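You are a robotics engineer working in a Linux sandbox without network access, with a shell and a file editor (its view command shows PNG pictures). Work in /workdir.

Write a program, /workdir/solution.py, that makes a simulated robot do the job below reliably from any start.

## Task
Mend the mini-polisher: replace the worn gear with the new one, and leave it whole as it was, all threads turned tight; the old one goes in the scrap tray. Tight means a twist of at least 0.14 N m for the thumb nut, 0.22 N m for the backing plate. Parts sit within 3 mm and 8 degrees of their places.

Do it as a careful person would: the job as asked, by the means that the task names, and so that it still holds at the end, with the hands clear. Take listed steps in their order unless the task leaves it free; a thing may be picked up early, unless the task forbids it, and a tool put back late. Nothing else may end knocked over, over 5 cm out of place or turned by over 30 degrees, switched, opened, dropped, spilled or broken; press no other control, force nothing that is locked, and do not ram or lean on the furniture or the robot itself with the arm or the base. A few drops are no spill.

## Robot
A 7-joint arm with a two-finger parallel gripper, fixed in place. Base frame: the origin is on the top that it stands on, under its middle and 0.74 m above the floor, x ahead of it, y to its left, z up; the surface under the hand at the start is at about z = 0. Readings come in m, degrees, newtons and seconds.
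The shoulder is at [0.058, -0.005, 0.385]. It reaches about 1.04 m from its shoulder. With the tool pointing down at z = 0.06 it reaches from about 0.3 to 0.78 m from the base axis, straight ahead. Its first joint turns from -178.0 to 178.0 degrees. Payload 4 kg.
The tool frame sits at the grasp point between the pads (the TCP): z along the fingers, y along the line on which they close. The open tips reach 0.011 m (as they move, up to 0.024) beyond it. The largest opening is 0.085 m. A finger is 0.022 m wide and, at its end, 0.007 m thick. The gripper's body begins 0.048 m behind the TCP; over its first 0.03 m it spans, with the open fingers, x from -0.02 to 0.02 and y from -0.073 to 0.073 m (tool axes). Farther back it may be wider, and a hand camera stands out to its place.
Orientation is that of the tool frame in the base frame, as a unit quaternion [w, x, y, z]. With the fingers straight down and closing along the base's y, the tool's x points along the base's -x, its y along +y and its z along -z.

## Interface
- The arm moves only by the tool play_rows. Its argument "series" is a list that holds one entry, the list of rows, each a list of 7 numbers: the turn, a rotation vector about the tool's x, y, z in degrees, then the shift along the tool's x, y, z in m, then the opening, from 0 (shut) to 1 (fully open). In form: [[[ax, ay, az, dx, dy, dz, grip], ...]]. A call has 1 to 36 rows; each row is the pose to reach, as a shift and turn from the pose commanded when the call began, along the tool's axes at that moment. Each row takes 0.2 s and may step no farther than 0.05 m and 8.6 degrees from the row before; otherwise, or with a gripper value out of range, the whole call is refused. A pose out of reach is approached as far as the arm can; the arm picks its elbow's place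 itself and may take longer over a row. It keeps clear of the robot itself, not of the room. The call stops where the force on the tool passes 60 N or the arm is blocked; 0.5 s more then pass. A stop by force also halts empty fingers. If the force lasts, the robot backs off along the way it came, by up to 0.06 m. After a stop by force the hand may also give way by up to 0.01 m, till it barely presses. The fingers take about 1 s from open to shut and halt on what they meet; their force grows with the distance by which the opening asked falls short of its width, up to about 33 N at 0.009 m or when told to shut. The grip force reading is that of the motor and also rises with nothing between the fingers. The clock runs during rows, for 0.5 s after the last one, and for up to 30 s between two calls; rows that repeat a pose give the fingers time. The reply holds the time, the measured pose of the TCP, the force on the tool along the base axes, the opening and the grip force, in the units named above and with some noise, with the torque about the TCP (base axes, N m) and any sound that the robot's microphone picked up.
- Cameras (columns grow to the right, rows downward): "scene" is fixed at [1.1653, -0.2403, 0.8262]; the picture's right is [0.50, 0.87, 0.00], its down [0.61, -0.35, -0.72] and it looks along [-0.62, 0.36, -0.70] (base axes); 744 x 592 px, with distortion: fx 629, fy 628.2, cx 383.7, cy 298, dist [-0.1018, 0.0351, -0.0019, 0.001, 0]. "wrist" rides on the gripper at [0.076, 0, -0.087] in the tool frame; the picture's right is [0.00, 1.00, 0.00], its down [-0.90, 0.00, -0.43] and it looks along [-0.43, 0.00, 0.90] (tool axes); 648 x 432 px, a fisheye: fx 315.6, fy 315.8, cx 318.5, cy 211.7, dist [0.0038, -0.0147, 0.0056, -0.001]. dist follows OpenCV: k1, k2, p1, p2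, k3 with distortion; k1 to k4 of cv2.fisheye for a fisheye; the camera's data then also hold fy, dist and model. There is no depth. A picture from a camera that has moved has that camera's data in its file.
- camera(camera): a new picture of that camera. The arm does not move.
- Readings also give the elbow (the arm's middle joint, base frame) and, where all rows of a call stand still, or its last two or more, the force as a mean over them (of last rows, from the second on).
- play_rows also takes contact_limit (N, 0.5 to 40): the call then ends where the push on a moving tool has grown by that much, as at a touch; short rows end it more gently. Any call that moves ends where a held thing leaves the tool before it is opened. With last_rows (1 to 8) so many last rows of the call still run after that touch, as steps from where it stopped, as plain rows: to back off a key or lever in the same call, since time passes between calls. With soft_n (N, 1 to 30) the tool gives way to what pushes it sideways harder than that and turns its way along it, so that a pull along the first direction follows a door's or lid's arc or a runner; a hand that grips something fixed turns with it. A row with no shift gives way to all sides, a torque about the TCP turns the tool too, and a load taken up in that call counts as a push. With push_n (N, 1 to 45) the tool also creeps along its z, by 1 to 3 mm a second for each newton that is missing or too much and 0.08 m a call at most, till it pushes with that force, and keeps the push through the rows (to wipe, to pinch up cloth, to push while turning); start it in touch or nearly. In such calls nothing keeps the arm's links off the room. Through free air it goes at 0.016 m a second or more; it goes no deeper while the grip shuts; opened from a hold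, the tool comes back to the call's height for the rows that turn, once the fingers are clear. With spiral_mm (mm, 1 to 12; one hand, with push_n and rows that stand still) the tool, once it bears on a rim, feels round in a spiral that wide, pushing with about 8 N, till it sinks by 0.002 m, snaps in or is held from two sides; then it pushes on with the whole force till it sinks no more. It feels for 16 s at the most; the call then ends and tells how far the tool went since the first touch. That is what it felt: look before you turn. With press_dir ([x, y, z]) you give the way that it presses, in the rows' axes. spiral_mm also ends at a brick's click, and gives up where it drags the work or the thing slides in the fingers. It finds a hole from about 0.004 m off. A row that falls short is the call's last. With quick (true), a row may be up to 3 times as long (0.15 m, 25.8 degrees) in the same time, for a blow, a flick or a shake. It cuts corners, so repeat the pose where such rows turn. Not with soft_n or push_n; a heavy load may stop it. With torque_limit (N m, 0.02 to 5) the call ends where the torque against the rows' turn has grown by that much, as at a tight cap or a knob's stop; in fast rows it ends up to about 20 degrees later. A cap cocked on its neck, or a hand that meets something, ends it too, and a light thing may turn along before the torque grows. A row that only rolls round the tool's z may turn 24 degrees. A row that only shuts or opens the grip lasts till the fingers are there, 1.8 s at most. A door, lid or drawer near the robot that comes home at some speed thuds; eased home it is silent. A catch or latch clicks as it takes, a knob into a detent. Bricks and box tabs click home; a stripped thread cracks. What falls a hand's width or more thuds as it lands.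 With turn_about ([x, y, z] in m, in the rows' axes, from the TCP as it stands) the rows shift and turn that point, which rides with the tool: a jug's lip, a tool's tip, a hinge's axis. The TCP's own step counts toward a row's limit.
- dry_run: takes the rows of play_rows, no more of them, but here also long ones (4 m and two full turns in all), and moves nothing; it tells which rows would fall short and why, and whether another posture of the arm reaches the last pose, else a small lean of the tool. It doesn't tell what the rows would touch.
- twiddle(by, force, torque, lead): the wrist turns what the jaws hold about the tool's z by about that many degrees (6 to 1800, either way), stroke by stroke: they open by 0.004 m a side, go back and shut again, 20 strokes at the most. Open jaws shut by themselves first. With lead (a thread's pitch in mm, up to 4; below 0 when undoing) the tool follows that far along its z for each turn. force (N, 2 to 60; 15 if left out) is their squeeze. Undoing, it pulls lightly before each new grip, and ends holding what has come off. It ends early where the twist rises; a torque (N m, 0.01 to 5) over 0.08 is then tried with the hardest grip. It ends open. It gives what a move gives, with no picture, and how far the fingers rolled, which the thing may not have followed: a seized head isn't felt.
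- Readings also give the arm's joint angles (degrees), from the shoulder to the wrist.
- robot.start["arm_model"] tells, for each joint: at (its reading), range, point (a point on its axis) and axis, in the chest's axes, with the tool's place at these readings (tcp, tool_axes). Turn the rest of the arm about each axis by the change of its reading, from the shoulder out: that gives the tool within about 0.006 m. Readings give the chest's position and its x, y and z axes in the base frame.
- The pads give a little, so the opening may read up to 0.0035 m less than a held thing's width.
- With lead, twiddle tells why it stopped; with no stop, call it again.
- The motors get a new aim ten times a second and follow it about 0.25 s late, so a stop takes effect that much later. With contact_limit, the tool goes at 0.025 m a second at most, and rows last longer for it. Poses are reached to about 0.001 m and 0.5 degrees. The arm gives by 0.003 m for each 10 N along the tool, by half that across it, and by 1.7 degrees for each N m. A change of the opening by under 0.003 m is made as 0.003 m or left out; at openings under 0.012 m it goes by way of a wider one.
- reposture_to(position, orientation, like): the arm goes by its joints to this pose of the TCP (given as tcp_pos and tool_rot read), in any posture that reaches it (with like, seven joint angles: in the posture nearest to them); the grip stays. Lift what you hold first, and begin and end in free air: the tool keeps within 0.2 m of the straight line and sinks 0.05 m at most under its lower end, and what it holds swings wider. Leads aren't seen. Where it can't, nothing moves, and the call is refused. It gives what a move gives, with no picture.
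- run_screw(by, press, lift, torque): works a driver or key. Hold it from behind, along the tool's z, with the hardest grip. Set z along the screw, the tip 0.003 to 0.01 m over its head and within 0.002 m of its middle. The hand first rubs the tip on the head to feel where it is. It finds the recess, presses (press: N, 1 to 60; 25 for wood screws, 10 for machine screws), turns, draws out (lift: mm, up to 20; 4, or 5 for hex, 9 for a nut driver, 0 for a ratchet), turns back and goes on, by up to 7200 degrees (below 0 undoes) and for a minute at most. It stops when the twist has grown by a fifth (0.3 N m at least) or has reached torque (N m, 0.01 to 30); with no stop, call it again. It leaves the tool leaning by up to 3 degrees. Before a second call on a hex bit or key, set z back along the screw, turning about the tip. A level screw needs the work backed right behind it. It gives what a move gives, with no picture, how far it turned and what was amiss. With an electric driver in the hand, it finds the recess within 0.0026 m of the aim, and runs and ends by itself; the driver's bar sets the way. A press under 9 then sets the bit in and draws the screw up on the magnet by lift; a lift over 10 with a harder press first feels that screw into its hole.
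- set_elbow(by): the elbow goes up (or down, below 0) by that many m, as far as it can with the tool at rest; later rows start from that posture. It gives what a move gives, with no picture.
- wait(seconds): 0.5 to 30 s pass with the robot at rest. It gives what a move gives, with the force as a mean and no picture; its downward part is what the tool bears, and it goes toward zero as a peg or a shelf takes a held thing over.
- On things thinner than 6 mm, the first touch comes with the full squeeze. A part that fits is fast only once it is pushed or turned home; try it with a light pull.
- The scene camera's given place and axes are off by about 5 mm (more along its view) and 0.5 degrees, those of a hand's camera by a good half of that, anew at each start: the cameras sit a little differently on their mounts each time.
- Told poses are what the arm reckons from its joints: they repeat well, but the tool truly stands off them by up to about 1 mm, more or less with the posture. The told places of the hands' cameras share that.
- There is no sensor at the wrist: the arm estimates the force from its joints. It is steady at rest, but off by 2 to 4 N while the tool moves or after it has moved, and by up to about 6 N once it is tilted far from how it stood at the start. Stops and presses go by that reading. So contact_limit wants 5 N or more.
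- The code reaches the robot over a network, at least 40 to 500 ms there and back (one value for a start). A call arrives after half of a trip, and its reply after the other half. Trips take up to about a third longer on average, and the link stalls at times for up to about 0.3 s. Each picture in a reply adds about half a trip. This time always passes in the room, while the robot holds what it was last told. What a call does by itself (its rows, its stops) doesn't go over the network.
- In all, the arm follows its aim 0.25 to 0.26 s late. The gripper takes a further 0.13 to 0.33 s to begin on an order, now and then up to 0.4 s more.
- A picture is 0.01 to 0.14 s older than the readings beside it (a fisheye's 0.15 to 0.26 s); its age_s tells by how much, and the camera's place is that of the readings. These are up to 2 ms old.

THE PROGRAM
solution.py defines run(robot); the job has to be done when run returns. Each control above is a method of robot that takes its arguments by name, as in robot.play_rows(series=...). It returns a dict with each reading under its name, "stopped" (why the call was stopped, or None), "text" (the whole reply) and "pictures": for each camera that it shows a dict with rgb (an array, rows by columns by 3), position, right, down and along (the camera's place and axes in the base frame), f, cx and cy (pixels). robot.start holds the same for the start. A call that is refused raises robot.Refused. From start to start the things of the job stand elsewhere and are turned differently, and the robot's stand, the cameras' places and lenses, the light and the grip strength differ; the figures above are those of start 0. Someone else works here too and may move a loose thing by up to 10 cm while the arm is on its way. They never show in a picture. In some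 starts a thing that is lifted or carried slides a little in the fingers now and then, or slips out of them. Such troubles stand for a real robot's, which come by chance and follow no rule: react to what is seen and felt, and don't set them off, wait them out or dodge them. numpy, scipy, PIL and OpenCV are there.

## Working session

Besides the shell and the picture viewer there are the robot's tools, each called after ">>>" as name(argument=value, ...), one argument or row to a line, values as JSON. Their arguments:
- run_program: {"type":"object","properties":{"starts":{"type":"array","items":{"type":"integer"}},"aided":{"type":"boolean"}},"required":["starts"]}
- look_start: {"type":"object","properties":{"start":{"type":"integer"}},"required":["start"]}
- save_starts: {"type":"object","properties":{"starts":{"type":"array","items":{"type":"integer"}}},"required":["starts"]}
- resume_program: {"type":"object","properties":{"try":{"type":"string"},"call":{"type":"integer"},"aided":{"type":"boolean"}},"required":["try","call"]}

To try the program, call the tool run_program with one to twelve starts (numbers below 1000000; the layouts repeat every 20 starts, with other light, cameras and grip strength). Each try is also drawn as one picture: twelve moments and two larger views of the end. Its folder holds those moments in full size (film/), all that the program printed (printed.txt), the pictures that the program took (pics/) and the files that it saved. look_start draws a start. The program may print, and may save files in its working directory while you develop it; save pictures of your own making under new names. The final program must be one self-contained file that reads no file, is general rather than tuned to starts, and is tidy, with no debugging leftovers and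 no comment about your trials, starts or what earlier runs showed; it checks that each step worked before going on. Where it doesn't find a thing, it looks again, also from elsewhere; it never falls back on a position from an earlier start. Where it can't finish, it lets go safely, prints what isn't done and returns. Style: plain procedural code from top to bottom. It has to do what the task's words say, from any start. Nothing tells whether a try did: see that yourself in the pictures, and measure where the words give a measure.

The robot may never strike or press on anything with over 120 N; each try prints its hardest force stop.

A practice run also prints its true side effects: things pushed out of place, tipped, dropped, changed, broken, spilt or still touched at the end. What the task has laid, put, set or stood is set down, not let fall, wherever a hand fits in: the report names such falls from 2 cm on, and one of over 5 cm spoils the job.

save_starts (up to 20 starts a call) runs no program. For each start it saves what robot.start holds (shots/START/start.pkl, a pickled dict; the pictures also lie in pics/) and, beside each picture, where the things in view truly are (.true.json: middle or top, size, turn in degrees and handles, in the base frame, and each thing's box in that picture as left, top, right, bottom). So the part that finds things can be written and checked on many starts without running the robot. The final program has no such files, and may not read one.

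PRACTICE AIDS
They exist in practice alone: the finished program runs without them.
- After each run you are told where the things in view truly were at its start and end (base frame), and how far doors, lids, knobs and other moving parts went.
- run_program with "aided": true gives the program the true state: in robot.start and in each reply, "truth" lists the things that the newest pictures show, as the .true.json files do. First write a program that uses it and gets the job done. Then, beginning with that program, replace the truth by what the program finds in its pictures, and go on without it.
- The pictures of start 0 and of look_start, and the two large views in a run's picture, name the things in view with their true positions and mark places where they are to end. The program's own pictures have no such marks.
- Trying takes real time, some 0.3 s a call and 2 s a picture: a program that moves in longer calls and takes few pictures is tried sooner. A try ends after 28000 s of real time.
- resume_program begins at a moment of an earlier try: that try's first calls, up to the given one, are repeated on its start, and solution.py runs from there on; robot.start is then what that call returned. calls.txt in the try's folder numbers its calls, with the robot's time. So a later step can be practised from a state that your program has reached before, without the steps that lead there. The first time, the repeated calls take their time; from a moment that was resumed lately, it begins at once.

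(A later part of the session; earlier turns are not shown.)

View /workdir/pics/m2.png

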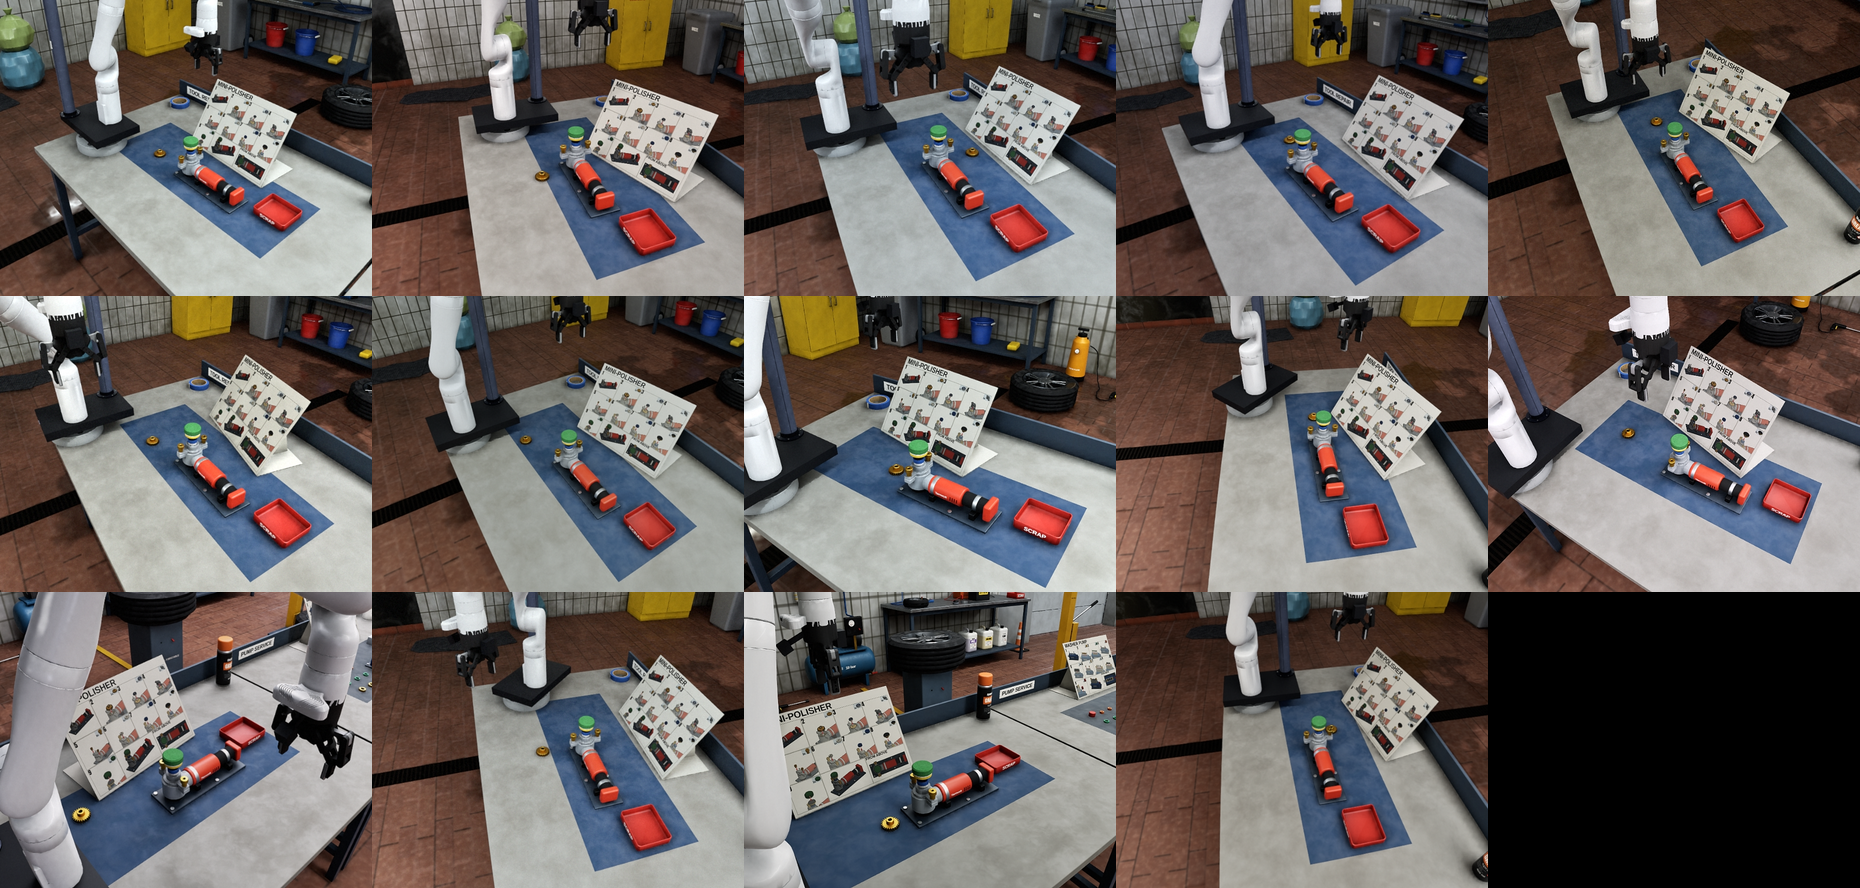

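```bash
cd /workdir; mkdir -p dev; cat > dev/base.py <<'EOF'
import numpy as np, cv2, math, pickle
from scipy.spatial.transform import Rotation as Rot
from PIL import Image

def quat_R(q):
    return Rot.from_quat([q[1], q[2], q[3], q[0]]).as_matrix()
def R_quat(R):
    q = Rot.from_matrix(R).as_quat(); return [float(q[3]), float(q[0]), float(q[1]), float(q[2])]
def down(yaw):
    return Rot.from_euler('z', yaw, degrees=True).as_matrix() @ np.diag([-1., 1., -1.])

class A: pass
S = A()
def init(robot):
    S.robot = robot; S.last = robot.start
    S.p = np.array(robot.start['tcp_pos'], float); S.R = quat_R(robot.start['tool_rot']); S.g = min(1.0, robot.start['grip_width']/0.085)
def show(tag, r):
    print(tag, 't', r['clock'], 'p', r['tcp_pos'], 'q', r['tool_rot'], 'F', r['force'], 'T', r['wrist_torque'], 'w', r['grip_width'], 'gf', r['grip_force'], 'stop', r['stopped'], 'J', r['joint angles'])
    extra=[l for l in r['text'].split('\n') if not l.startswith(('clock','tcp_pos','tool_rot','force','wrist_torque','grip_width','grip_force','joint angles','elbow','chest'))]
    if extra: print('    |', ' / '.join(extra)[:700])
def sync(r):
    S.last = r; S.p = np.array(r['tcp_pos'], float); S.R = quat_R(r['tool_rot'])
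def move(p=None, R=None, g=None, step=0.03, ang=7.0, hold=0, tag='move', **kw):
    p = S.p if p is None else np.array(p, float); R = S.R if R is None else R; g = S.g if g is None else g
    while True:
        d = S.R.T @ (p - S.p); rv = Rot.from_matrix(S.R.T @ R).as_rotvec(degrees=True)
        n = max(1, math.ceil(np.linalg.norm(d)/step), math.ceil(np.linalg.norm(rv)/ang))
        m = min(n, 36-hold)
        rows = [[*(rv*(i+1)/n), *(d*(i+1)/n), g] for i in range(m)]
        rows += [rows[-1]]*hold
        r = S.robot.play_rows(series=[[[float(v) for v in row] for row in rows]], **kw)
        S.last = r; S.g = g
        show(tag, r)
        if r['stopped']:
            sync(r); return r
        S.p = S.p + S.R @ (d*m/n); S.R = S.R @ Rot.from_rotvec(rv*m/n, degrees=True).as_matrix()
        if m == n: return r
def snap(name, cam='wrist'):
    r = S.robot.camera(camera=cam)
    pic = r['pictures'][cam]
    Image.fromarray(pic['rgb']).save(name + '.png')
    pickle.dump({k: v for k, v in r.items()}, open(name + '.pkl', 'wb'))
    return r
def look_pose(cam_pos, target, yaw_up=None):
    """tool pose with the wrist camera at cam_pos looking at target, picture upright"""
    a = np.array(target, float) - cam_pos; a /= np.linalg.norm(a)
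    right = np.cross(a, [0, 0, 1.]); right /= np.linalg.norm(right)
    dn = np.cross(a, right)
    C = np.column_stack([right, dn, a])
    Ct = np.column_stack([[0, 1, 0], [-0.9029, 0, -0.4299], [-0.4299, 0, 0.9029]])
    R = C @ Ct.T
    return np.array(cam_pos) - R @ np.array([0.076, 0, -0.087]), R
EOF
cat > dev/e1.py <<'EOF'
def run(robot):
    init(robot)
    print(robot.start.keys())
    c = np.array([0.49, 0.14])
    move([0.49, 0.14, 0.25], down(0)); snap('top1')
    move([0.49, 0.14, 0.19], down(0)); snap('top2')
    move([0.41, 0.14, 0.20], down(0)); snap('top3')
    move([0.35, 0.14, 0.12], down(0)); snap('side1')
    move([0.39, 0.14, 0.09], down(0)); snap('side2')
    move([0.313, 0.261, 0.09], down(0)); snap('gear1')
    move([0.313, 0.261, 0.04], down(0)); snap('gear2')
    move([0.35, 0.2, 0.25], down(0))
    # the leaflet
    for i, (x, y, z) in enumerate([(0.45, 0.30, 0.20), (0.55, 0.30, 0.20), (0.67, 0.30, 0.20), (0.67, 0.26, 0.13), (0.59, 0.255, 0.13)]):
        R = down(90)
        R = Rot.from_euler('x', 15, degrees=True).as_matrix() @ R
        move([x, y, z+0.02], R); snap('leaf%d' % i)
    move([0.5, 0.2, 0.3], down(0))
EOF
cat dev/base.py dev/e1.py > solution.py
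```

```text
(no output)
```

>>> run_program(
  starts=[0],
  aided=true,
)

```text
start 0: the program ran to its end; ended at 38 s after 26 calls; force stops 0; side effects: none; picture: runs/002_start0/film.png
truly, at the start (base frame, m): new gear middle [0.313, 0.261, 0.011], turned 82.0 degrees; gear cover middle [0.49, 0.14, 0.087], turned 0.0 degrees; grease seal middle [0.49, 0.14, 0.103], turned 0.0 degrees; dust collar middle [0.49, 0.14, 0.113], turned 0.0 degrees; foam pad middle [0.49, 0.14, 0.154], turned 0.0 degrees; thumb nut middle [0.49, 0.094, 0.096], turned 0.0 degrees; thumb nut middle [0.49, 0.186, 0.096], turned 0.0 degrees; backing plate middle [0.49, 0.14, 0.13], turned 0.0 degrees; scrap tray top [0.855, 0.21, 0.004], turned 0.0 degrees; leaflet middle [0.586, 0.409, 0.133], turned 2.0 degrees
truly, at the end (base frame, m): new gear middle [0.313, 0.261, 0.011], turned 82.0 degrees; gear cover middle [0.49, 0.14, 0.087], turned 0.0 degrees; grease seal middle [0.49, 0.14, 0.103], turned 0.0 degrees; dust collar middle [0.49, 0.14, 0.113], turned 0.0 degrees; foam pad middle [0.49, 0.14, 0.154], turned 0.0 degrees; thumb nut middle [0.49, 0.094, 0.096], turned 0.0 degrees; thumb nut middle [0.49, 0.186, 0.096], turned 0.0 degrees; backing plate middle [0.49, 0.14, 0.13], turned 0.0 degrees; scrap tray top [0.855, 0.21, 0.004], turned 0.0 degrees; leaflet middle [0.586, 0.409, 0.133], turned 2.0 degrees
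26.5, 82.0]
    | joints allow a turn about the tool's z of: [360.0, -110.0]
move t 17.0 p [0.3129, 0.2604, 0.0399] q [-0.001, -0.001, 1.0, 0.0] F [0.9, 0.1, -0.1] T [-0.08, 0.12, -0.08] w 0.0853 gf 0.1 stop None J [30.8, 51.8, -20.5, 122.0, 63.5, 17.8, 73.8]
    | joints allow a turn about the tool's z of: [360.0, -110.0]
move t 20.4 p [0.3495, 0.1993, 0.2502] q [0.0, -0.001, 1.0, 0.001] F [-0.4, -0.1, -1.3] T [0.04, -0.05, -0.27] w 0.0853 gf 0.2 stop None J [-6.4, 29.1, -56.0, 116.1, 31.3, 50.9, 113.2]
    | joints allow a turn about the tool's z of: [360.0, -110.0]
move t 24.5 p [0.45, 0.2995, 0.2192] q [0.09, -0.701, 0.701, 0.094] F [-1.2, 0.0, -1.4] T [0.08, -0.04, -0.22] w 0.0853 gf 0.0 stop None J [-7.1, 90.3, -113.7, 100.9, 86.6, 98.3, 175.6]
    | joints allow a turn about the tool's z of: [360.0, 0.0]
move t 26.7 p [0.4533, 0.2989, 0.2194] q [-0.09, 0.701, -0.701, -0.092] F [-1.1, -0.3, -0.7] T [0.02, -0.01, -0.24] w 0.0853 gf 0.1 stop None J [-4.0, 95.6, -121.0, 100.6, 91.3, 106.6, 175.5]
    | out of reach, approached as far as the arm can: row 1 (row 1: joint 7 at its end (1 is at the shoulder); short by 0.022 m and 0.0 degrees) / joints allow a turn about the tool's z of: [350.0, 0.0]
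move t 28.8 p [0.4541, 0.2986, 0.2187] q [0.09, -0.698, 0.704, 0.092] F [-0.3, 0.5, -1.4] T [0.08, 0.07, -0.16] w 0.0853 gf 0.0 stop None J [-4.1, 95.6, -120.8, 100.6, 91.4, 106.5, 175.1]
    | out of reach, approached as far as the arm can: row 1 (row 1: joint 7 at its end (1 is at the shoulder); short by 0.029 m and 0.0 degrees) / joints allow a turn about the tool's z of: [350.0, 0.0]
move t 30.7 p [0.4541, 0.2926, 0.2096] q [0.091, -0.698, 0.704, 0.091] F [0.0, 0.6, 0.2] T [-0.08, 0.16, 0.03] w 0.0853 gf 0.1 stop None J [-5.5, 96.0, -119.4, 101.7, 91.4, 105.1, 175.4]
    | out of reach, approached as far as the arm can: row 1 (row 1: joint 7 at its end (1 is at the shoulder); short by 0.016 m and 0.0 degrees) / joints allow a turn about the tool's z of: [350.0, 0.0]
move t 33.1 p [0.3735, 0.2882, 0.2097] q [0.091, -0.698, 0.705, 0.091] F [0.1, -0.5, -0.3] T [0.11, 0.06, -0.17] w 0.0853 gf 0.0 stop None J [-6.7, 90.0, -113.3, 115.3, 85.0, 97.1, 160.2]
    | joints allow a turn about the tool's z of: [360.0, -10.0]
move t 37.6 p [0.284, 0.235, 0.3604] q [-0.003, 0.004, 1.0, -0.002] F [0.7, -0.1, -1.1] T [0.01, 0.17, -0.05] w 0.0853 gf 0.0 stop None J [-6.5, 55.9, -112.2, 107.9, 50.2, 97.3, 68.5]
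    | joints allow a turn about the tool's z of: [300.0, -120.0]
```

```bash
cd /workdir; ls runs/002_start0 runs/002_start0/*/; cat runs/002_start0/calls.txt | cut -c1-200 | head -30; head -12 runs/002_start0/printed.txt | cut -c1-400; cat > dev/mont.py <<'EOF'
import sys
from PIL import Image, ImageDraw
def mont(files, out, cols=2, crop=None, scale=1):
    ims=[]
    for f in files:
        im=Image.open(f).convert('RGB')
        if crop: im=im.crop(crop)
        if scale!=1: im=im.resize((int(im.width*scale),int(im.height*scale)),Image.LANCZOS)
        ImageDraw.Draw(im).text((3,3),f[-28:],fill=(255,0,255))
        ims.append(im)
    w=max(i.width for i in ims);h=max(i.height for i in ims)
    rows=(len(ims)+cols-1)//cols
    M=Image.new('RGB',(w*cols,h*rows))
    for k,i in enumerate(ims): M.paste(i,((k%cols)*w,(k//cols)*h))
    M.save(out)
if __name__=='__main__':
    import argparse
    ap=argparse.ArgumentParser(); ap.add_argument('out'); ap.add_argument('files',nargs='+'); ap.add_argument('-c',type=int,default=2); ap.add_argument('-s',type=float,default=1); ap.add_argument('--crop')
    a=ap.parse_args()
    mont(a.files,a.out,a.c,tuple(map(int,a.crop.split(','))) if a.crop else None,a.s)
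EOF
cd runs/002_start0; python3 ../../dev/mont.py ../../pics/a.png top1.png top2.png top3.png side1.png side2.png gear1.png gear2.png leaf0.png leaf4.png -c 3
```

```text
runs/002_start0:
calls.txt
film
film.png
gear1.pkl
gear1.png
gear2.pkl
gear2.png
leaf0.pkl
leaf0.png
leaf1.pkl
leaf1.png
leaf2.pkl
leaf2.png
leaf3.pkl
leaf3.png
leaf4.pkl
leaf4.png
pics
printed.txt
side1.pkl
side1.png
side2.pkl
side2.png
solution.py
top1.pkl
top1.png
top2.pkl
top2.png
top3.pkl
top3.png

runs/002_start0/film/:
00_0s.png
01_7s.png
02_7s.png
03_12s.png
04_17s.png
05_17s.png
06_24s.png
07_24s.png
08_31s.png
09_38s.png
10_38s.png
11_38s.png

runs/002_start0/pics/:
000_scene.json
000_scene.png
000_wrist.json
000_wrist.png
002_wrist.json
002_wrist.png
004_wrist.json
004_wrist.png
007_wrist.json
007_wrist.png
009_wrist.json
009_wrist.png
011_wrist.json
011_wrist.png
014_wrist.json
014_wrist.png
016_wrist.json
016_wrist.png
021_wrist.json
021_wrist.png
023_wrist.json
023_wrist.png
025_wrist.json
025_wrist.png
028_wrist.json
028_wrist.png
030_wrist.json
030_wrist.png
1 1.9 s play_rows
2 2.4 s camera
3 4.2 s play_rows
4 4.7 s camera
5 6.6 s play_rows
6 7.1 s camera
7 9.2 s play_rows
8 9.7 s camera
9 11.5 s play_rows
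10 12.1 s camera
11 14.6 s play_rows
12 15.1 s camera
13 17.0 s play_rows
14 17.4 s camera
15 20.4 s play_rows
16 24.5 s play_rows
17 24.9 s camera
18 26.7 s play_rows
19 27.2 s camera
20 28.8 s play_rows
21 29.2 s camera
22 30.7 s play_rows
23 31.2 s camera
24 33.1 s play_rows
25 33.6 s camera
26 37.6 s play_rows
dict_keys(['stopped', 'text', 'clock', 'tcp_pos', 'tool_rot', 'force', 'wrist_torque', 'grip_width', 'grip_force', 'joint angles', 'elbow', 'chest position', 'chest axes', 'truth', 'pictures', 'arm_model'])
move t 1.9 p [0.4896, 0.1395, 0.2497] q [-0.001, -0.001, 1.0, 0.0] F [-0.1, 0.1, -0.7] T [0.02, -0.04, -0.13] w 0.0853 gf 0.0 stop None J [-13.9, 39.4, -51.0, 97.7, 34.6, 60.1, 131.3]
    | joints allow a turn about the tool's z of: [360.0, -70.0]
move t 4.2 p [0.4904, 0.1398, 0.1896] q [-0.001, -0.001, 1.0, 0.001] F [-0.6, -0.2, -0.5] T [0.08, -0.22, -0.14] w 0.0853 gf 0.0 stop None J [-11.2, 44.4, -46.5, 101.4, 39.8, 52.2, 127.2]
    | joints allow a turn about the tool's z of: [360.0, -70.0]
move t 6.6 p [0.4097, 0.1388, 0.2005] q [0.002, -0.001, 1.0, 0.0] F [0.5, -0.1, -1.1] T [-0.03, 0.01, -0.08] w 0.0853 gf 0.0 stop None J [-12.3, 36.2, -48.8, 115.6, 38.7, 45.5, 120.6]
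    | joints allow a turn about the tool's z of: [360.0, -80.0]
move t 9.2 p [0.3497, 0.1398, 0.1199] q [0.0, 0.0, 1.0, 0.001] F [-0.5, -0.2, 0.6] T [0.03, 0.02, -0.08] w 0.0853 gf 0.1 stop None J [0.8, 40.1, -34.0, 129.2, 54.5, 26.2, 100.4]
    | joints allow a turn about the tool's z of: [360.0, -90.0]
move t 11.5 p [0.3899, 0.1392, 0.0894] q [-0.001, -0.001, 1.0, 0.001] F [-0.8, 0.7, 0.5] T [-0.18, 0.01, -0.21] w 0.0853 gf 0.0 stop None J [0.3, 46.4, -31.5, 122.9, 56.9, 26.7, 102.9]
    | joints allow a turn about the tool's z of: [360.0, -90.0]
move t 14.6 p [0.3127, 0.2614, 0.0896] q [0.0, -0.001, 1.0, 0.0] F [0.4, -1.3, -0.7] T [0.32, 0.14, -0.18] w 0.0853 gf 0.1 stop None J [24.3, 46.2, -30.4, 122.0, 54.8, 26.5, 82.0]
```

View /workdir/pics/a.png

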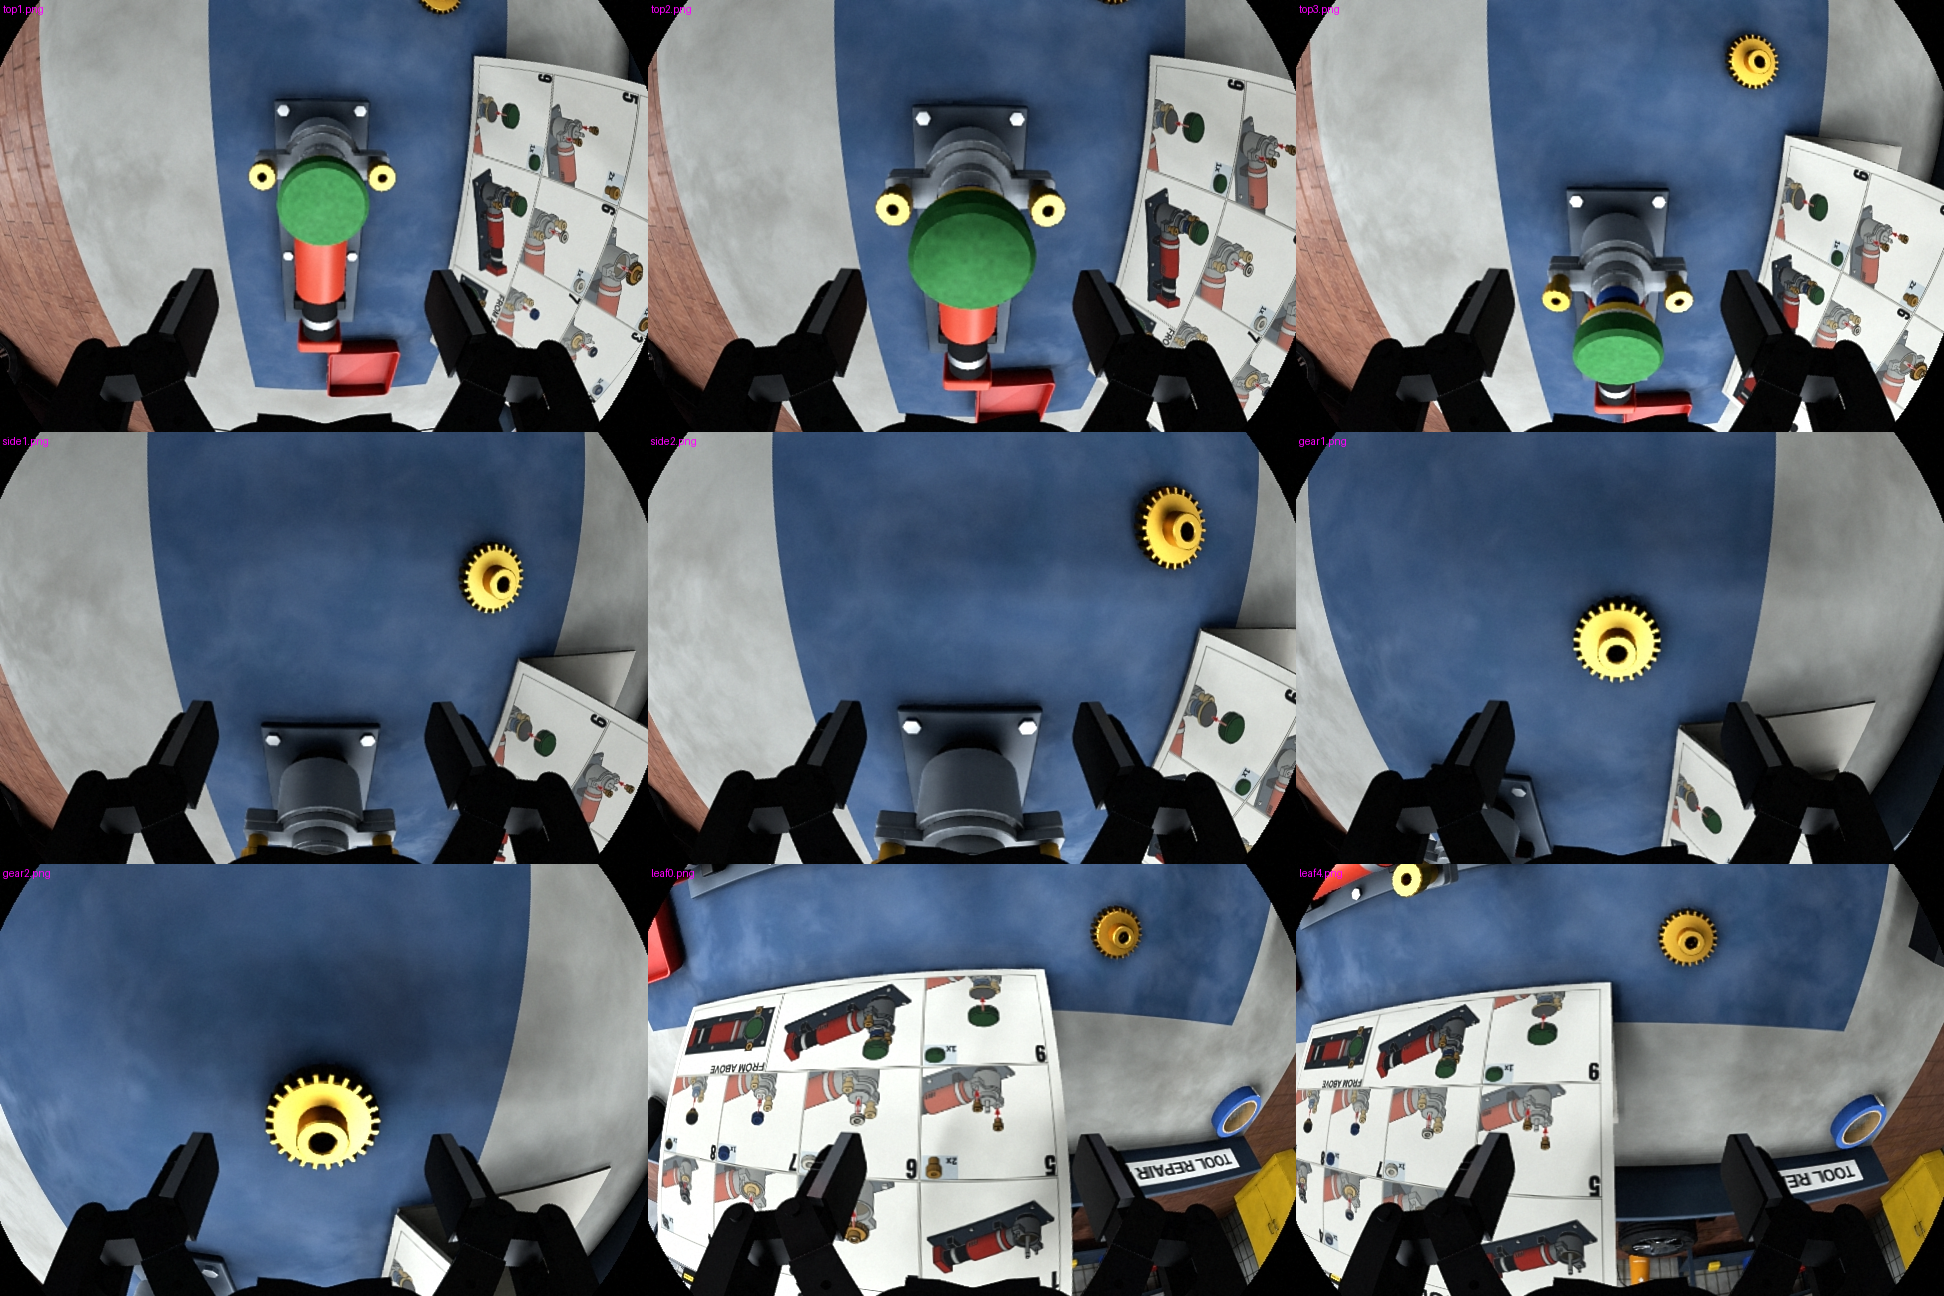

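```bash
cd /workdir; cat >> dev/base.py <<'EOF'

def fk(q):
    m = S.robot.start['arm_model'] if not hasattr(S, 'model') else S.model
    R = np.eye(3); t = np.zeros(3); ax = []; pt = []
    for i in range(7):
        a = R @ np.array(m['axis'][i]); p = R @ np.array(m['point'][i]) + t
        a = a/np.linalg.norm(a)
        ax.append(a); pt.append(p)
        Q = Rot.from_rotvec(a*np.radians(q[i]-m['at'][i])).as_matrix()
        R = Q @ R; t = Q @ (t-p) + p
    off = np.array([0, 0, 0.385])
    return R @ np.array(m['tcp']) + t + off, R @ np.array(m['tool_axes']).T, np.array(ax), np.array(pt)+off
def ik(p, R, q0, qpref=None, it=100):
    q = np.array(q0, float); qpref = q.copy() if qpref is None else np.array(qpref, float)
    for _ in range(it):
        x, X, ax, pt = fk(q)
        e = np.r_[p-x, Rot.from_matrix(R @ X.T).as_rotvec()]
        J = np.vstack([np.cross(ax, x-pt).T, ax.T])
        Jp = J.T @ np.linalg.inv(J @ J.T + 1e-4*np.eye(6))
        dq = Jp @ e + 0.2*(np.eye(7)-Jp @ J) @ np.radians(qpref-q)
        dq *= min(1, 0.3/np.abs(dq).max())
        q += np.degrees(dq)
    q = (q+180) % 360-180
    return q, np.linalg.norm(e)
def repost(p, R, like=None, tag='repost'):
    kw = {} if like is None else {'like': [float(v) for v in like]}
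    try:
        r = S.robot.reposture_to(position=[float(v) for v in p], orientation=R_quat(R), **kw)
    except S.robot.Refused as e:
        print('refused', e); return None
    show(tag, r); sync(r)
    return r
EOF
cat > dev/t.py <<'EOF'
exec(open('dev/base.py').read())
d=pickle.load(open('shots/0/start.pkl','rb'))
S.model=d['arm_model']
np.set_printoptions(precision=3,suppress=True)
print(fk(d['joint angles']))
print(fk([-7.1, 90.3, -113.7, 100.9, 86.6, 98.3, 175.6])[:2])
print(fk([0,0,0,0,0,0,0]))
for p,y in [((0.49,0.14,0.1),0),((0.49,0.14,0.1),90),((0.49,0.14,0.1),-90),((0.49,0.14,0.1),180),((0.3,0.14,0.02),0),((0.3,0.0,0.02),0),((0.25,0.0,0.02),0),((0.166,0.214,0.015),0),((0.076,-0.263,0.015),-90),((0.138,-0.244,0.015),-90),((0.197,0.201,0.015),0)]:
    a=math.degrees(math.atan2(p[1],p[0]-0.06))
    print(p,y,ik(np.array(p),down(y),[a,30,0,100,0,50,90]))
EOF
python3 dev/t.py
```

```text
(array([0.439, 0.135, 0.384]), array([[-1.   , -0.003,  0.001],
       [-0.003,  1.   ,  0.001],
       [-0.001,  0.001, -1.   ]]), array([[ 0.   ,  0.   ,  1.   ],
       [ 0.381,  0.925,  0.   ],
       [-0.391,  0.161, -0.906],
       [-0.548,  0.75 ,  0.37 ],
       [-0.72 , -0.648,  0.247],
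       [-0.669,  0.744,  0.   ],
       [-0.001, -0.001,  1.   ]]), array([[ 0.06 ,  0.   ,  0.257],
       [ 0.058, -0.005,  0.385],
       [ 0.138, -0.045,  0.576],
       [ 0.216, -0.074,  0.769],
       [ 0.363,  0.066,  0.72 ],
       [ 0.439,  0.135,  0.693],
       [ 0.439,  0.135,  0.526]]))
(array([0.451, 0.299, 0.22 ]), array([[-0.001, -1.   , -0.003],
       [-0.966,  0.   ,  0.259],
       [-0.259,  0.003, -0.966]]))
(array([0.06 , 0.001, 1.43 ]), array([[-1., -0., -0.],
       [ 0., -1., -0.],
       [-0., -0.,  1.]]), array([[ 0.,  0.,  1.],
       [ 0.,  1.,  0.],
       [ 0., -0., -1.],
       [ 0.,  1.,  0.],
       [ 0.,  0., -1.],
       [ 0.,  1.,  0.],
       [ 0.,  0., -1.]]), array([[ 0.06 ,  0.   ,  0.257],
       [ 0.06 , -0.005,  0.385],
       [ 0.06 , -0.012,  0.595],
       [ 0.06 , -0.005,  0.806],
       [ 0.06 ,  0.001,  1.014],
       [ 0.06 ,  0.001,  1.12 ],
       [ 0.06 ,  0.001,  1.287]]))
(0.49, 0.14, 0.1) 0 (array([  5.923,  46.843, -18.094, 105.007,  25.205,  32.129, 139.743]), np.float64(5.865655106356445e-05))
(0.49, 0.14, 0.1) 90 (array([  -5.367,   51.894,  -36.502,  104.558,   46.872,   39.885,
       -148.508]), np.float64(0.00015468436528608007))
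(0.49, 0.14, 0.1) -90 (array([ 21.024,  44.874,   4.715, 105.65 ,  -6.719,  29.746,  78.157]), np.float64(3.6293062747507974e-05))
(0.49, 0.14, 0.1) 180 (array([ 35.464,  47.132,  26.67 , 106.287, -35.03 ,  34.974,  13.273]), np.float64(9.056230924772634e-05))
(0.3, 0.14, 0.02) 0 (array([ 34.785,  52.948,   6.282, 137.806,  25.538, -11.695, 123.931]), np.float64(0.000187856982006424))
(0.3, 0.0, 0.02) 0 (array([ 10.032,  55.621,  13.61 , 144.751,  30.557, -22.462, 149.131]), np.float64(0.0002780889890374406))
(0.25, 0.0, 0.02) 0 (array([ 11.078,  61.847,  15.603, 153.83 ,  23.18 , -37.051, 157.557]), np.float64(0.000393754615385634))
(0.166, 0.214, 0.015) 0 (array([ 66.495,  56.21 ,   4.12 , 144.505,   9.639, -20.908, 106.779]), np.float64(0.0002198320976886314))
(0.076, -0.263, 0.015) -90 (array([-78.118,  54.93 ,  11.339, 140.304,  32.745, -17.313, 143.137]), np.float64(0.00023905463781040607))
(0.138, -0.244, 0.015) -90 (array([-64.896,  55.238,  10.003, 141.573,  27.074, -18.278, 134.743]), np.float64(0.00023103855316301591))
(0.197, 0.201, 0.015) 0 (array([ 59.399,  55.879,   5.195, 143.745,  12.695, -19.956, 111.56 ]), np.float64(0.00021683182169571192))
```

```bash
cd /workdir; cat > dev/e1.py <<'EOF'
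def goto(p, R, pref=None):
    a = math.degrees(math.atan2(p[1], p[0]-0.06))
    q, e = ik(np.array(p), R, [a, 30, 0, 100, 0, 50, 0])
    print('ik', q.round(1), e)
    return repost(p, R, q)
def run(robot):
    init(robot)
    move([0.45, 0.1, 0.36])
    R = Rot.from_euler('x', 25, degrees=True).as_matrix() @ down(90)
    goto([0.48, 0.25, 0.33], R)
    for i, (x, y, z) in enumerate([(0.48, 0.39, 0.25), (0.58, 0.39, 0.25), (0.68, 0.39, 0.25), (0.68, 0.335, 0.18), (0.58, 0.335, 0.18), (0.48, 0.335, 0.18)]):
        move([x, y, z], R); snap('leaf%d' % i)
    move([0.48, 0.25, 0.33], R)
    move([0.48, 0.1, 0.33], R)
    # side views of the stack
    R = Rot.from_euler('x', 50, degrees=True).as_matrix() @ down(90)
    move([0.49, 0.0, 0.25], R)
    move([0.49, 0.07, 0.19], R); snap('side0')
    move([0.49, 0.0, 0.3], down(90))
EOF
cat dev/base.py dev/e1.py > solution.py
```

```text
(no output)
```

>>> run_program(
  starts=[0],
  aided=true,
)

```text
start 0: the program ran to its end; ended at 42 s after 20 calls; force stops 0; side effects: none; picture: runs/003_start0/film.png
truly, at the start (base frame, m): new gear middle [0.313, 0.261, 0.011], turned 82.0 degrees; gear cover middle [0.49, 0.14, 0.087], turned 0.0 degrees; grease seal middle [0.49, 0.14, 0.103], turned 0.0 degrees; dust collar middle [0.49, 0.14, 0.113], turned 0.0 degrees; foam pad middle [0.49, 0.14, 0.154], turned 0.0 degrees; thumb nut middle [0.49, 0.094, 0.096], turned 0.0 degrees; thumb nut middle [0.49, 0.186, 0.096], turned 0.0 degrees; backing plate middle [0.49, 0.14, 0.13], turned 0.0 degrees; scrap tray top [0.855, 0.21, 0.004], turned 0.0 degrees; leaflet middle [0.586, 0.409, 0.133], turned 2.0 degrees
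truly, at the end (base frame, m): new gear middle [0.313, 0.261, 0.011], turned 82.0 degrees; gear cover middle [0.49, 0.14, 0.087], turned 0.0 degrees; grease seal middle [0.49, 0.14, 0.103], turned 0.0 degrees; dust collar middle [0.49, 0.14, 0.113], turned 0.0 degrees; foam pad middle [0.49, 0.14, 0.154], turned 0.0 degrees; thumb nut middle [0.49, 0.094, 0.096], turned 0.0 degrees; thumb nut middle [0.49, 0.186, 0.096], turned 0.0 degrees; backing plate middle [0.49, 0.14, 0.13], turned 0.0 degrees; scrap tray top [0.855, 0.21, 0.004], turned 0.0 degrees
 p [0.5812, 0.3893, 0.2499] q [0.153, -0.689, 0.692, 0.153] F [-1.0, -0.5, -1.6] T [0.25, -0.08, -0.16] w 0.0853 gf 0.0 stop None J [33.1, 46.2, 13.2, 72.1, -39.0, 57.5, -94.8]
    | joints allow a turn about the tool's z of: [90.0, -330.0]
move t 21.2 p [0.6806, 0.3886, 0.2493] q [0.152, -0.689, 0.691, 0.154] F [-1.5, 0.3, -1.3] T [0.09, -0.1, -0.17] w 0.0853 gf 0.0 stop None J [27.0, 60.2, 14.5, 42.2, -37.8, 72.7, -101.0]
    | joints allow a turn about the tool's z of: [80.0, -300.0]
move t 23.8 p [0.6807, 0.3343, 0.1801] q [0.154, -0.689, 0.691, 0.153] F [-0.4, -0.1, -1.7] T [0.22, 0.1, -0.18] w 0.0853 gf 0.1 stop None J [22.8, 60.7, 12.2, 54.5, -39.4, 63.1, -90.1]
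    | joints allow a turn about the tool's z of: [90.0, -300.0]
move t 26.4 p [0.5801, 0.3352, 0.1804] q [0.155, -0.688, 0.692, 0.152] F [-0.8, -0.9, -1.1] T [0.15, 0.14, -0.24] w 0.0853 gf 0.1 stop None J [26.4, 48.7, 9.1, 81.5, -41.9, 48.5, -83.2]
    | joints allow a turn about the tool's z of: [100.0, -330.0]
move t 29.1 p [0.4802, 0.3356, 0.18] q [0.154, -0.689, 0.692, 0.152] F [0.8, 0.6, -1.0] T [-0.03, 0.18, -0.22] w 0.0853 gf 0.2 stop None J [29.0, 40.0, 4.7, 101.6, -46.6, 36.2, -78.1]
    | joints allow a turn about the tool's z of: [110.0, -350.0]
move t 32.3 p [0.4809, 0.2498, 0.3304] q [0.154, -0.688, 0.692, 0.152] F [-0.7, 0.4, -2.6] T [0.06, 0.03, -0.06] w 0.0853 gf 0.1 stop None J [24.4, 23.3, 12.3, 97.8, -34.9, 58.2, -85.1]
    | joints allow a turn about the tool's z of: [100.0, -350.0]
move t 34.5 p [0.4793, 0.0998, 0.3304] q [0.154, -0.689, 0.691, 0.153] F [-0.1, -0.4, -0.6] T [0.13, -0.02, 0.01] w 0.0853 gf 0.1 stop None J [7.3, 21.4, 16.1, 101.2, -34.0, 66.0, -66.0]
    | joints allow a turn about the tool's z of: [120.0, -340.0]
move t 36.5 p [0.4898, -0.0003, 0.2504] q [0.3, -0.64, 0.642, 0.298] F [-1.7, 0.2, -2.5] T [0.26, 0.23, -0.38] w 0.0853 gf 0.1 stop None J [-20.7, 43.6, 13.2, 97.3, -50.0, 80.7, -29.9]
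    | joints allow a turn about the tool's z of: [160.0, -310.0]
move t 38.3 p [0.4891, 0.0707, 0.1901] q [0.298, -0.64, 0.642, 0.298] F [-0.8, -0.1, -2.5] T [0.44, 0.27, -0.27] w 0.0853 gf 0.1 stop None J [-15.1, 48.0, 9.4, 104.5, -57.4, 69.0, -25.3]
    | joints allow a turn about the tool's z of: [160.0, -310.0]
move t 41.6 p [0.4893, 0.0001, 0.3003] q [0.003, -0.704, 0.71, -0.001] F [-0.5, 0.2, -1.0] T [-0.05, 0.07, -0.07] w 0.0853 gf 0.0 stop None J [22.3, 23.9, 31.7, 100.1, -14.5, 59.9, -76.1]
    | joints allow a turn about the tool's z of: [150.0, -330.0]
```

```bash
cd /workdir/runs/003_start0; python3 - <<'EOF'
from PIL import Image
ims=[Image.open(f'leaf{i}.png').rotate(180).crop((74,90,574,432)).resize((1000,684),Image.LANCZOS) for i in (2,1,4,3)]
M=Image.new('RGB',(2000,1368))
for k,i in enumerate([ims[1],ims[0],ims[2],ims[3]]): M.paste(i,((k%2)*1000,(k//2)*684))
M.save('../../pics/a.png')
Image.open('side0.png').rotate(180).crop((174,120,474,420)).resize((1000,1000),Image.LANCZOS).save('../../pics/b.png')
EOF
```

```text
(no output)
```

View /workdir/pics/a.png

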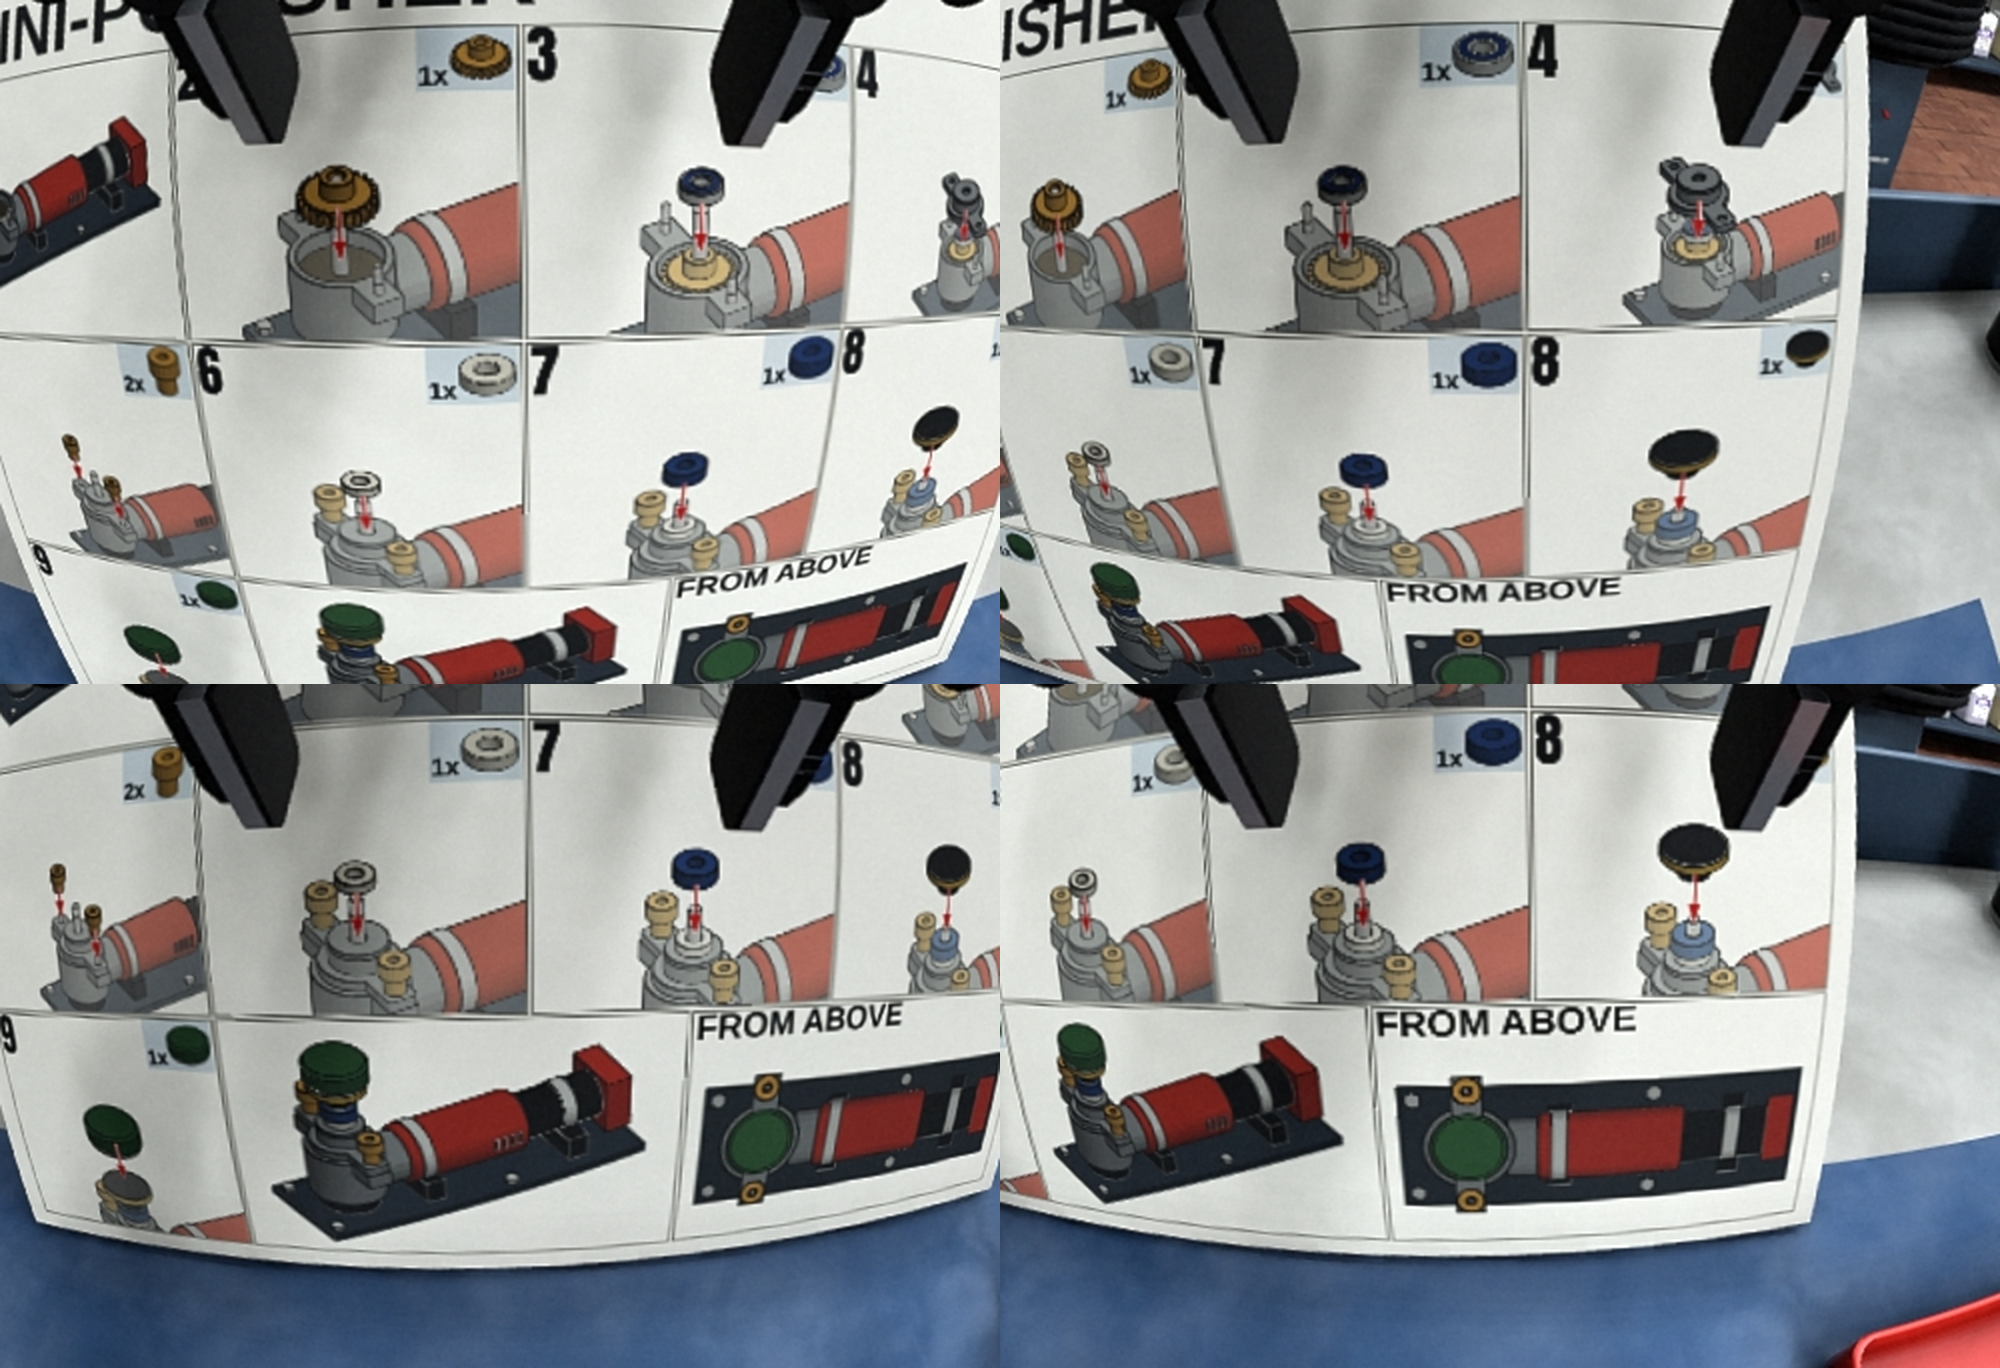

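View /workdir/pics/b.png

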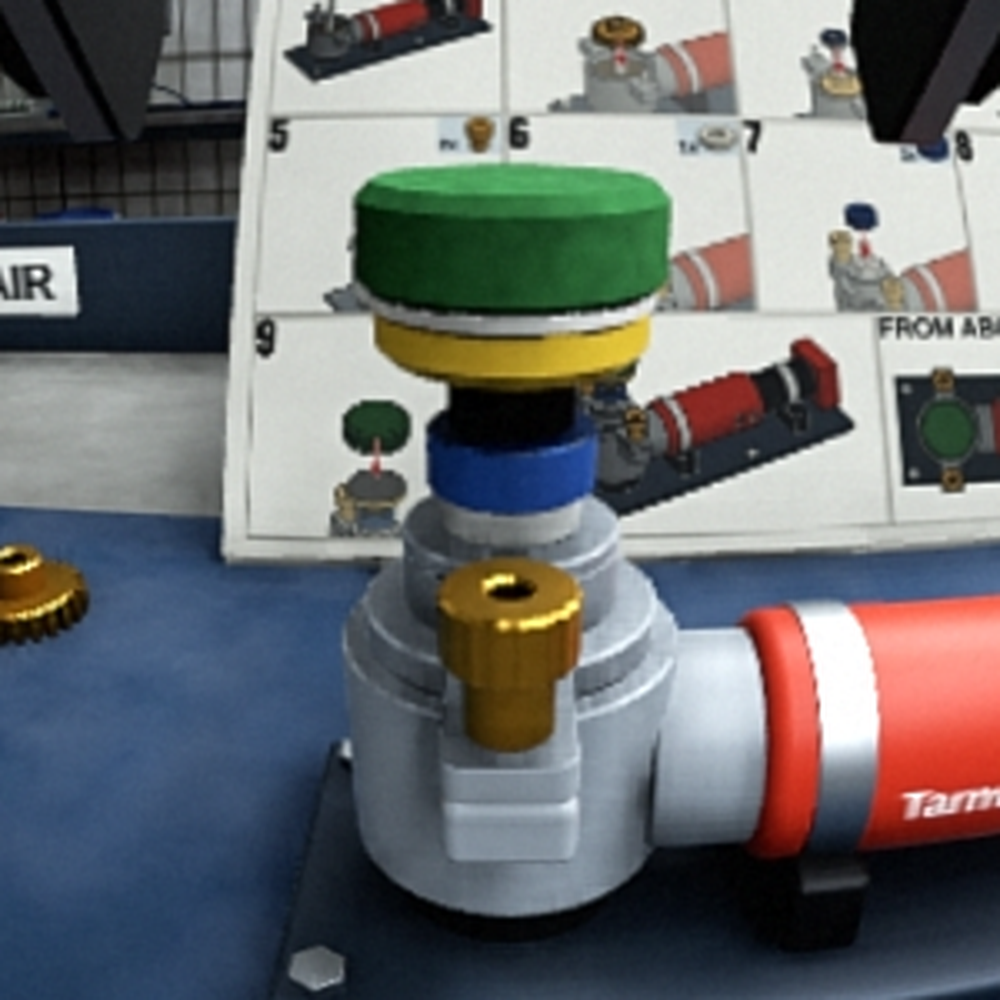

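```bash
cd /workdir; python3 - <<'EOF'
s=open('dev/base.py').read()
old=s[s.index('def show(tag, r):'):s.index('def sync(r):')]
new='''LOG = open('log.txt', 'a')
def log(*a):
    print(*a, file=LOG); LOG.flush()
def show(tag, r):
    R = quat_R(r['tool_rot'])
    log(tag, 't', r['clock'], 'p', r['tcp_pos'], 'yaw %.1f' % math.degrees(math.atan2(-R[1,0], -R[0,0])), 'F', r['force'], 'T', r['wrist_torque'], 'w', r['grip_width'], 'gf', r['grip_force'], r['stopped'] or '')
    extra=[l for l in r['text'].split('\\n') if not l.startswith(('clock','tcp_pos','tool_rot','force:','wrist_torque','grip_width','grip_force','joint angles','elbow','chest','joints allow'))]
    if extra: log('    |', ' / '.join(extra)[:700])
def truth(r=None, names=None):
    r = r or S.robot.camera(camera='scene')
    for t in r['truth']:
        if names is None or t['name'] in names: log('   T', t['name'], t.get('centre', t.get('top')), t['size'], 'yaw', t['yaw'], 'tilt', t.get('tilt'), t.get('foot_top_z'))
def reach(w):
    s = 0.6428 - (0.0425 - w/2)/0.05715
    return 0.011 + 0.05715*(math.sqrt(1-s*s) - 0.766)
def grip(w, tag='grip'):
    return move(g=min(1, w/0.085), tag=tag)
def goto(p, R, pref=None):
    a = math.degrees(math.atan2(p[1], p[0]-0.06))
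    q, e = ik(np.array(p), R, [a, 30, 0, 100, 0, 50, 0])
    return repost(p, R, q)
def up(dz, **kw):
    return move(S.p + [0, 0, dz], **kw)
'''
s=s.replace(old,new)
open('dev/base.py','w').write(s)
EOF
cat > dev/e1.py <<'EOF'
def run(robot):
    init(robot)
    c = np.array([0.49, 0.14])
    goto([0.49, 0.1, 0.33], down(180))
    # tip reach
    for w in (0.085, 0.055, 0.025):
        move([0.49, -0.05, 0.035], g=w/0.085, hold=3)
        move([0.49, -0.05, 0.005], step=0.002, contact_limit=6, tag='touch %.3f' % w)
        up(0.01)
    up(0.2, g=0.85)
    move([*c, 0.21]); snap('pad0')
    move([*c, 0.166]); snap('pad1')
    grip(0.054); grip(0.050); grip(0.046); snap('pad2')
    for i in range(8):
        up(0.002, hold=2, tag='pull')
    up(0.03); r = snap('pad3'); truth(r)
    move([0.62, -0.02, 0.21])
    move([0.62, -0.02, 0.035])
    move([0.62, -0.02, 0.015], step=0.002, contact_limit=6, tag='setdown')
    grip(0.07); up(0.2)
    move([*c, 0.21]); truth(snap('plate0'))
    move([*c, 0.155]); snap('plate1')
    r = robot.twiddle(by=-360, force=30, lead=-1.25); show('twiddle', r); sync(r)
    truth(snap('plate2'))
EOF
cat dev/base.py dev/e1.py > solution.py
```

```text
(no output)
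```

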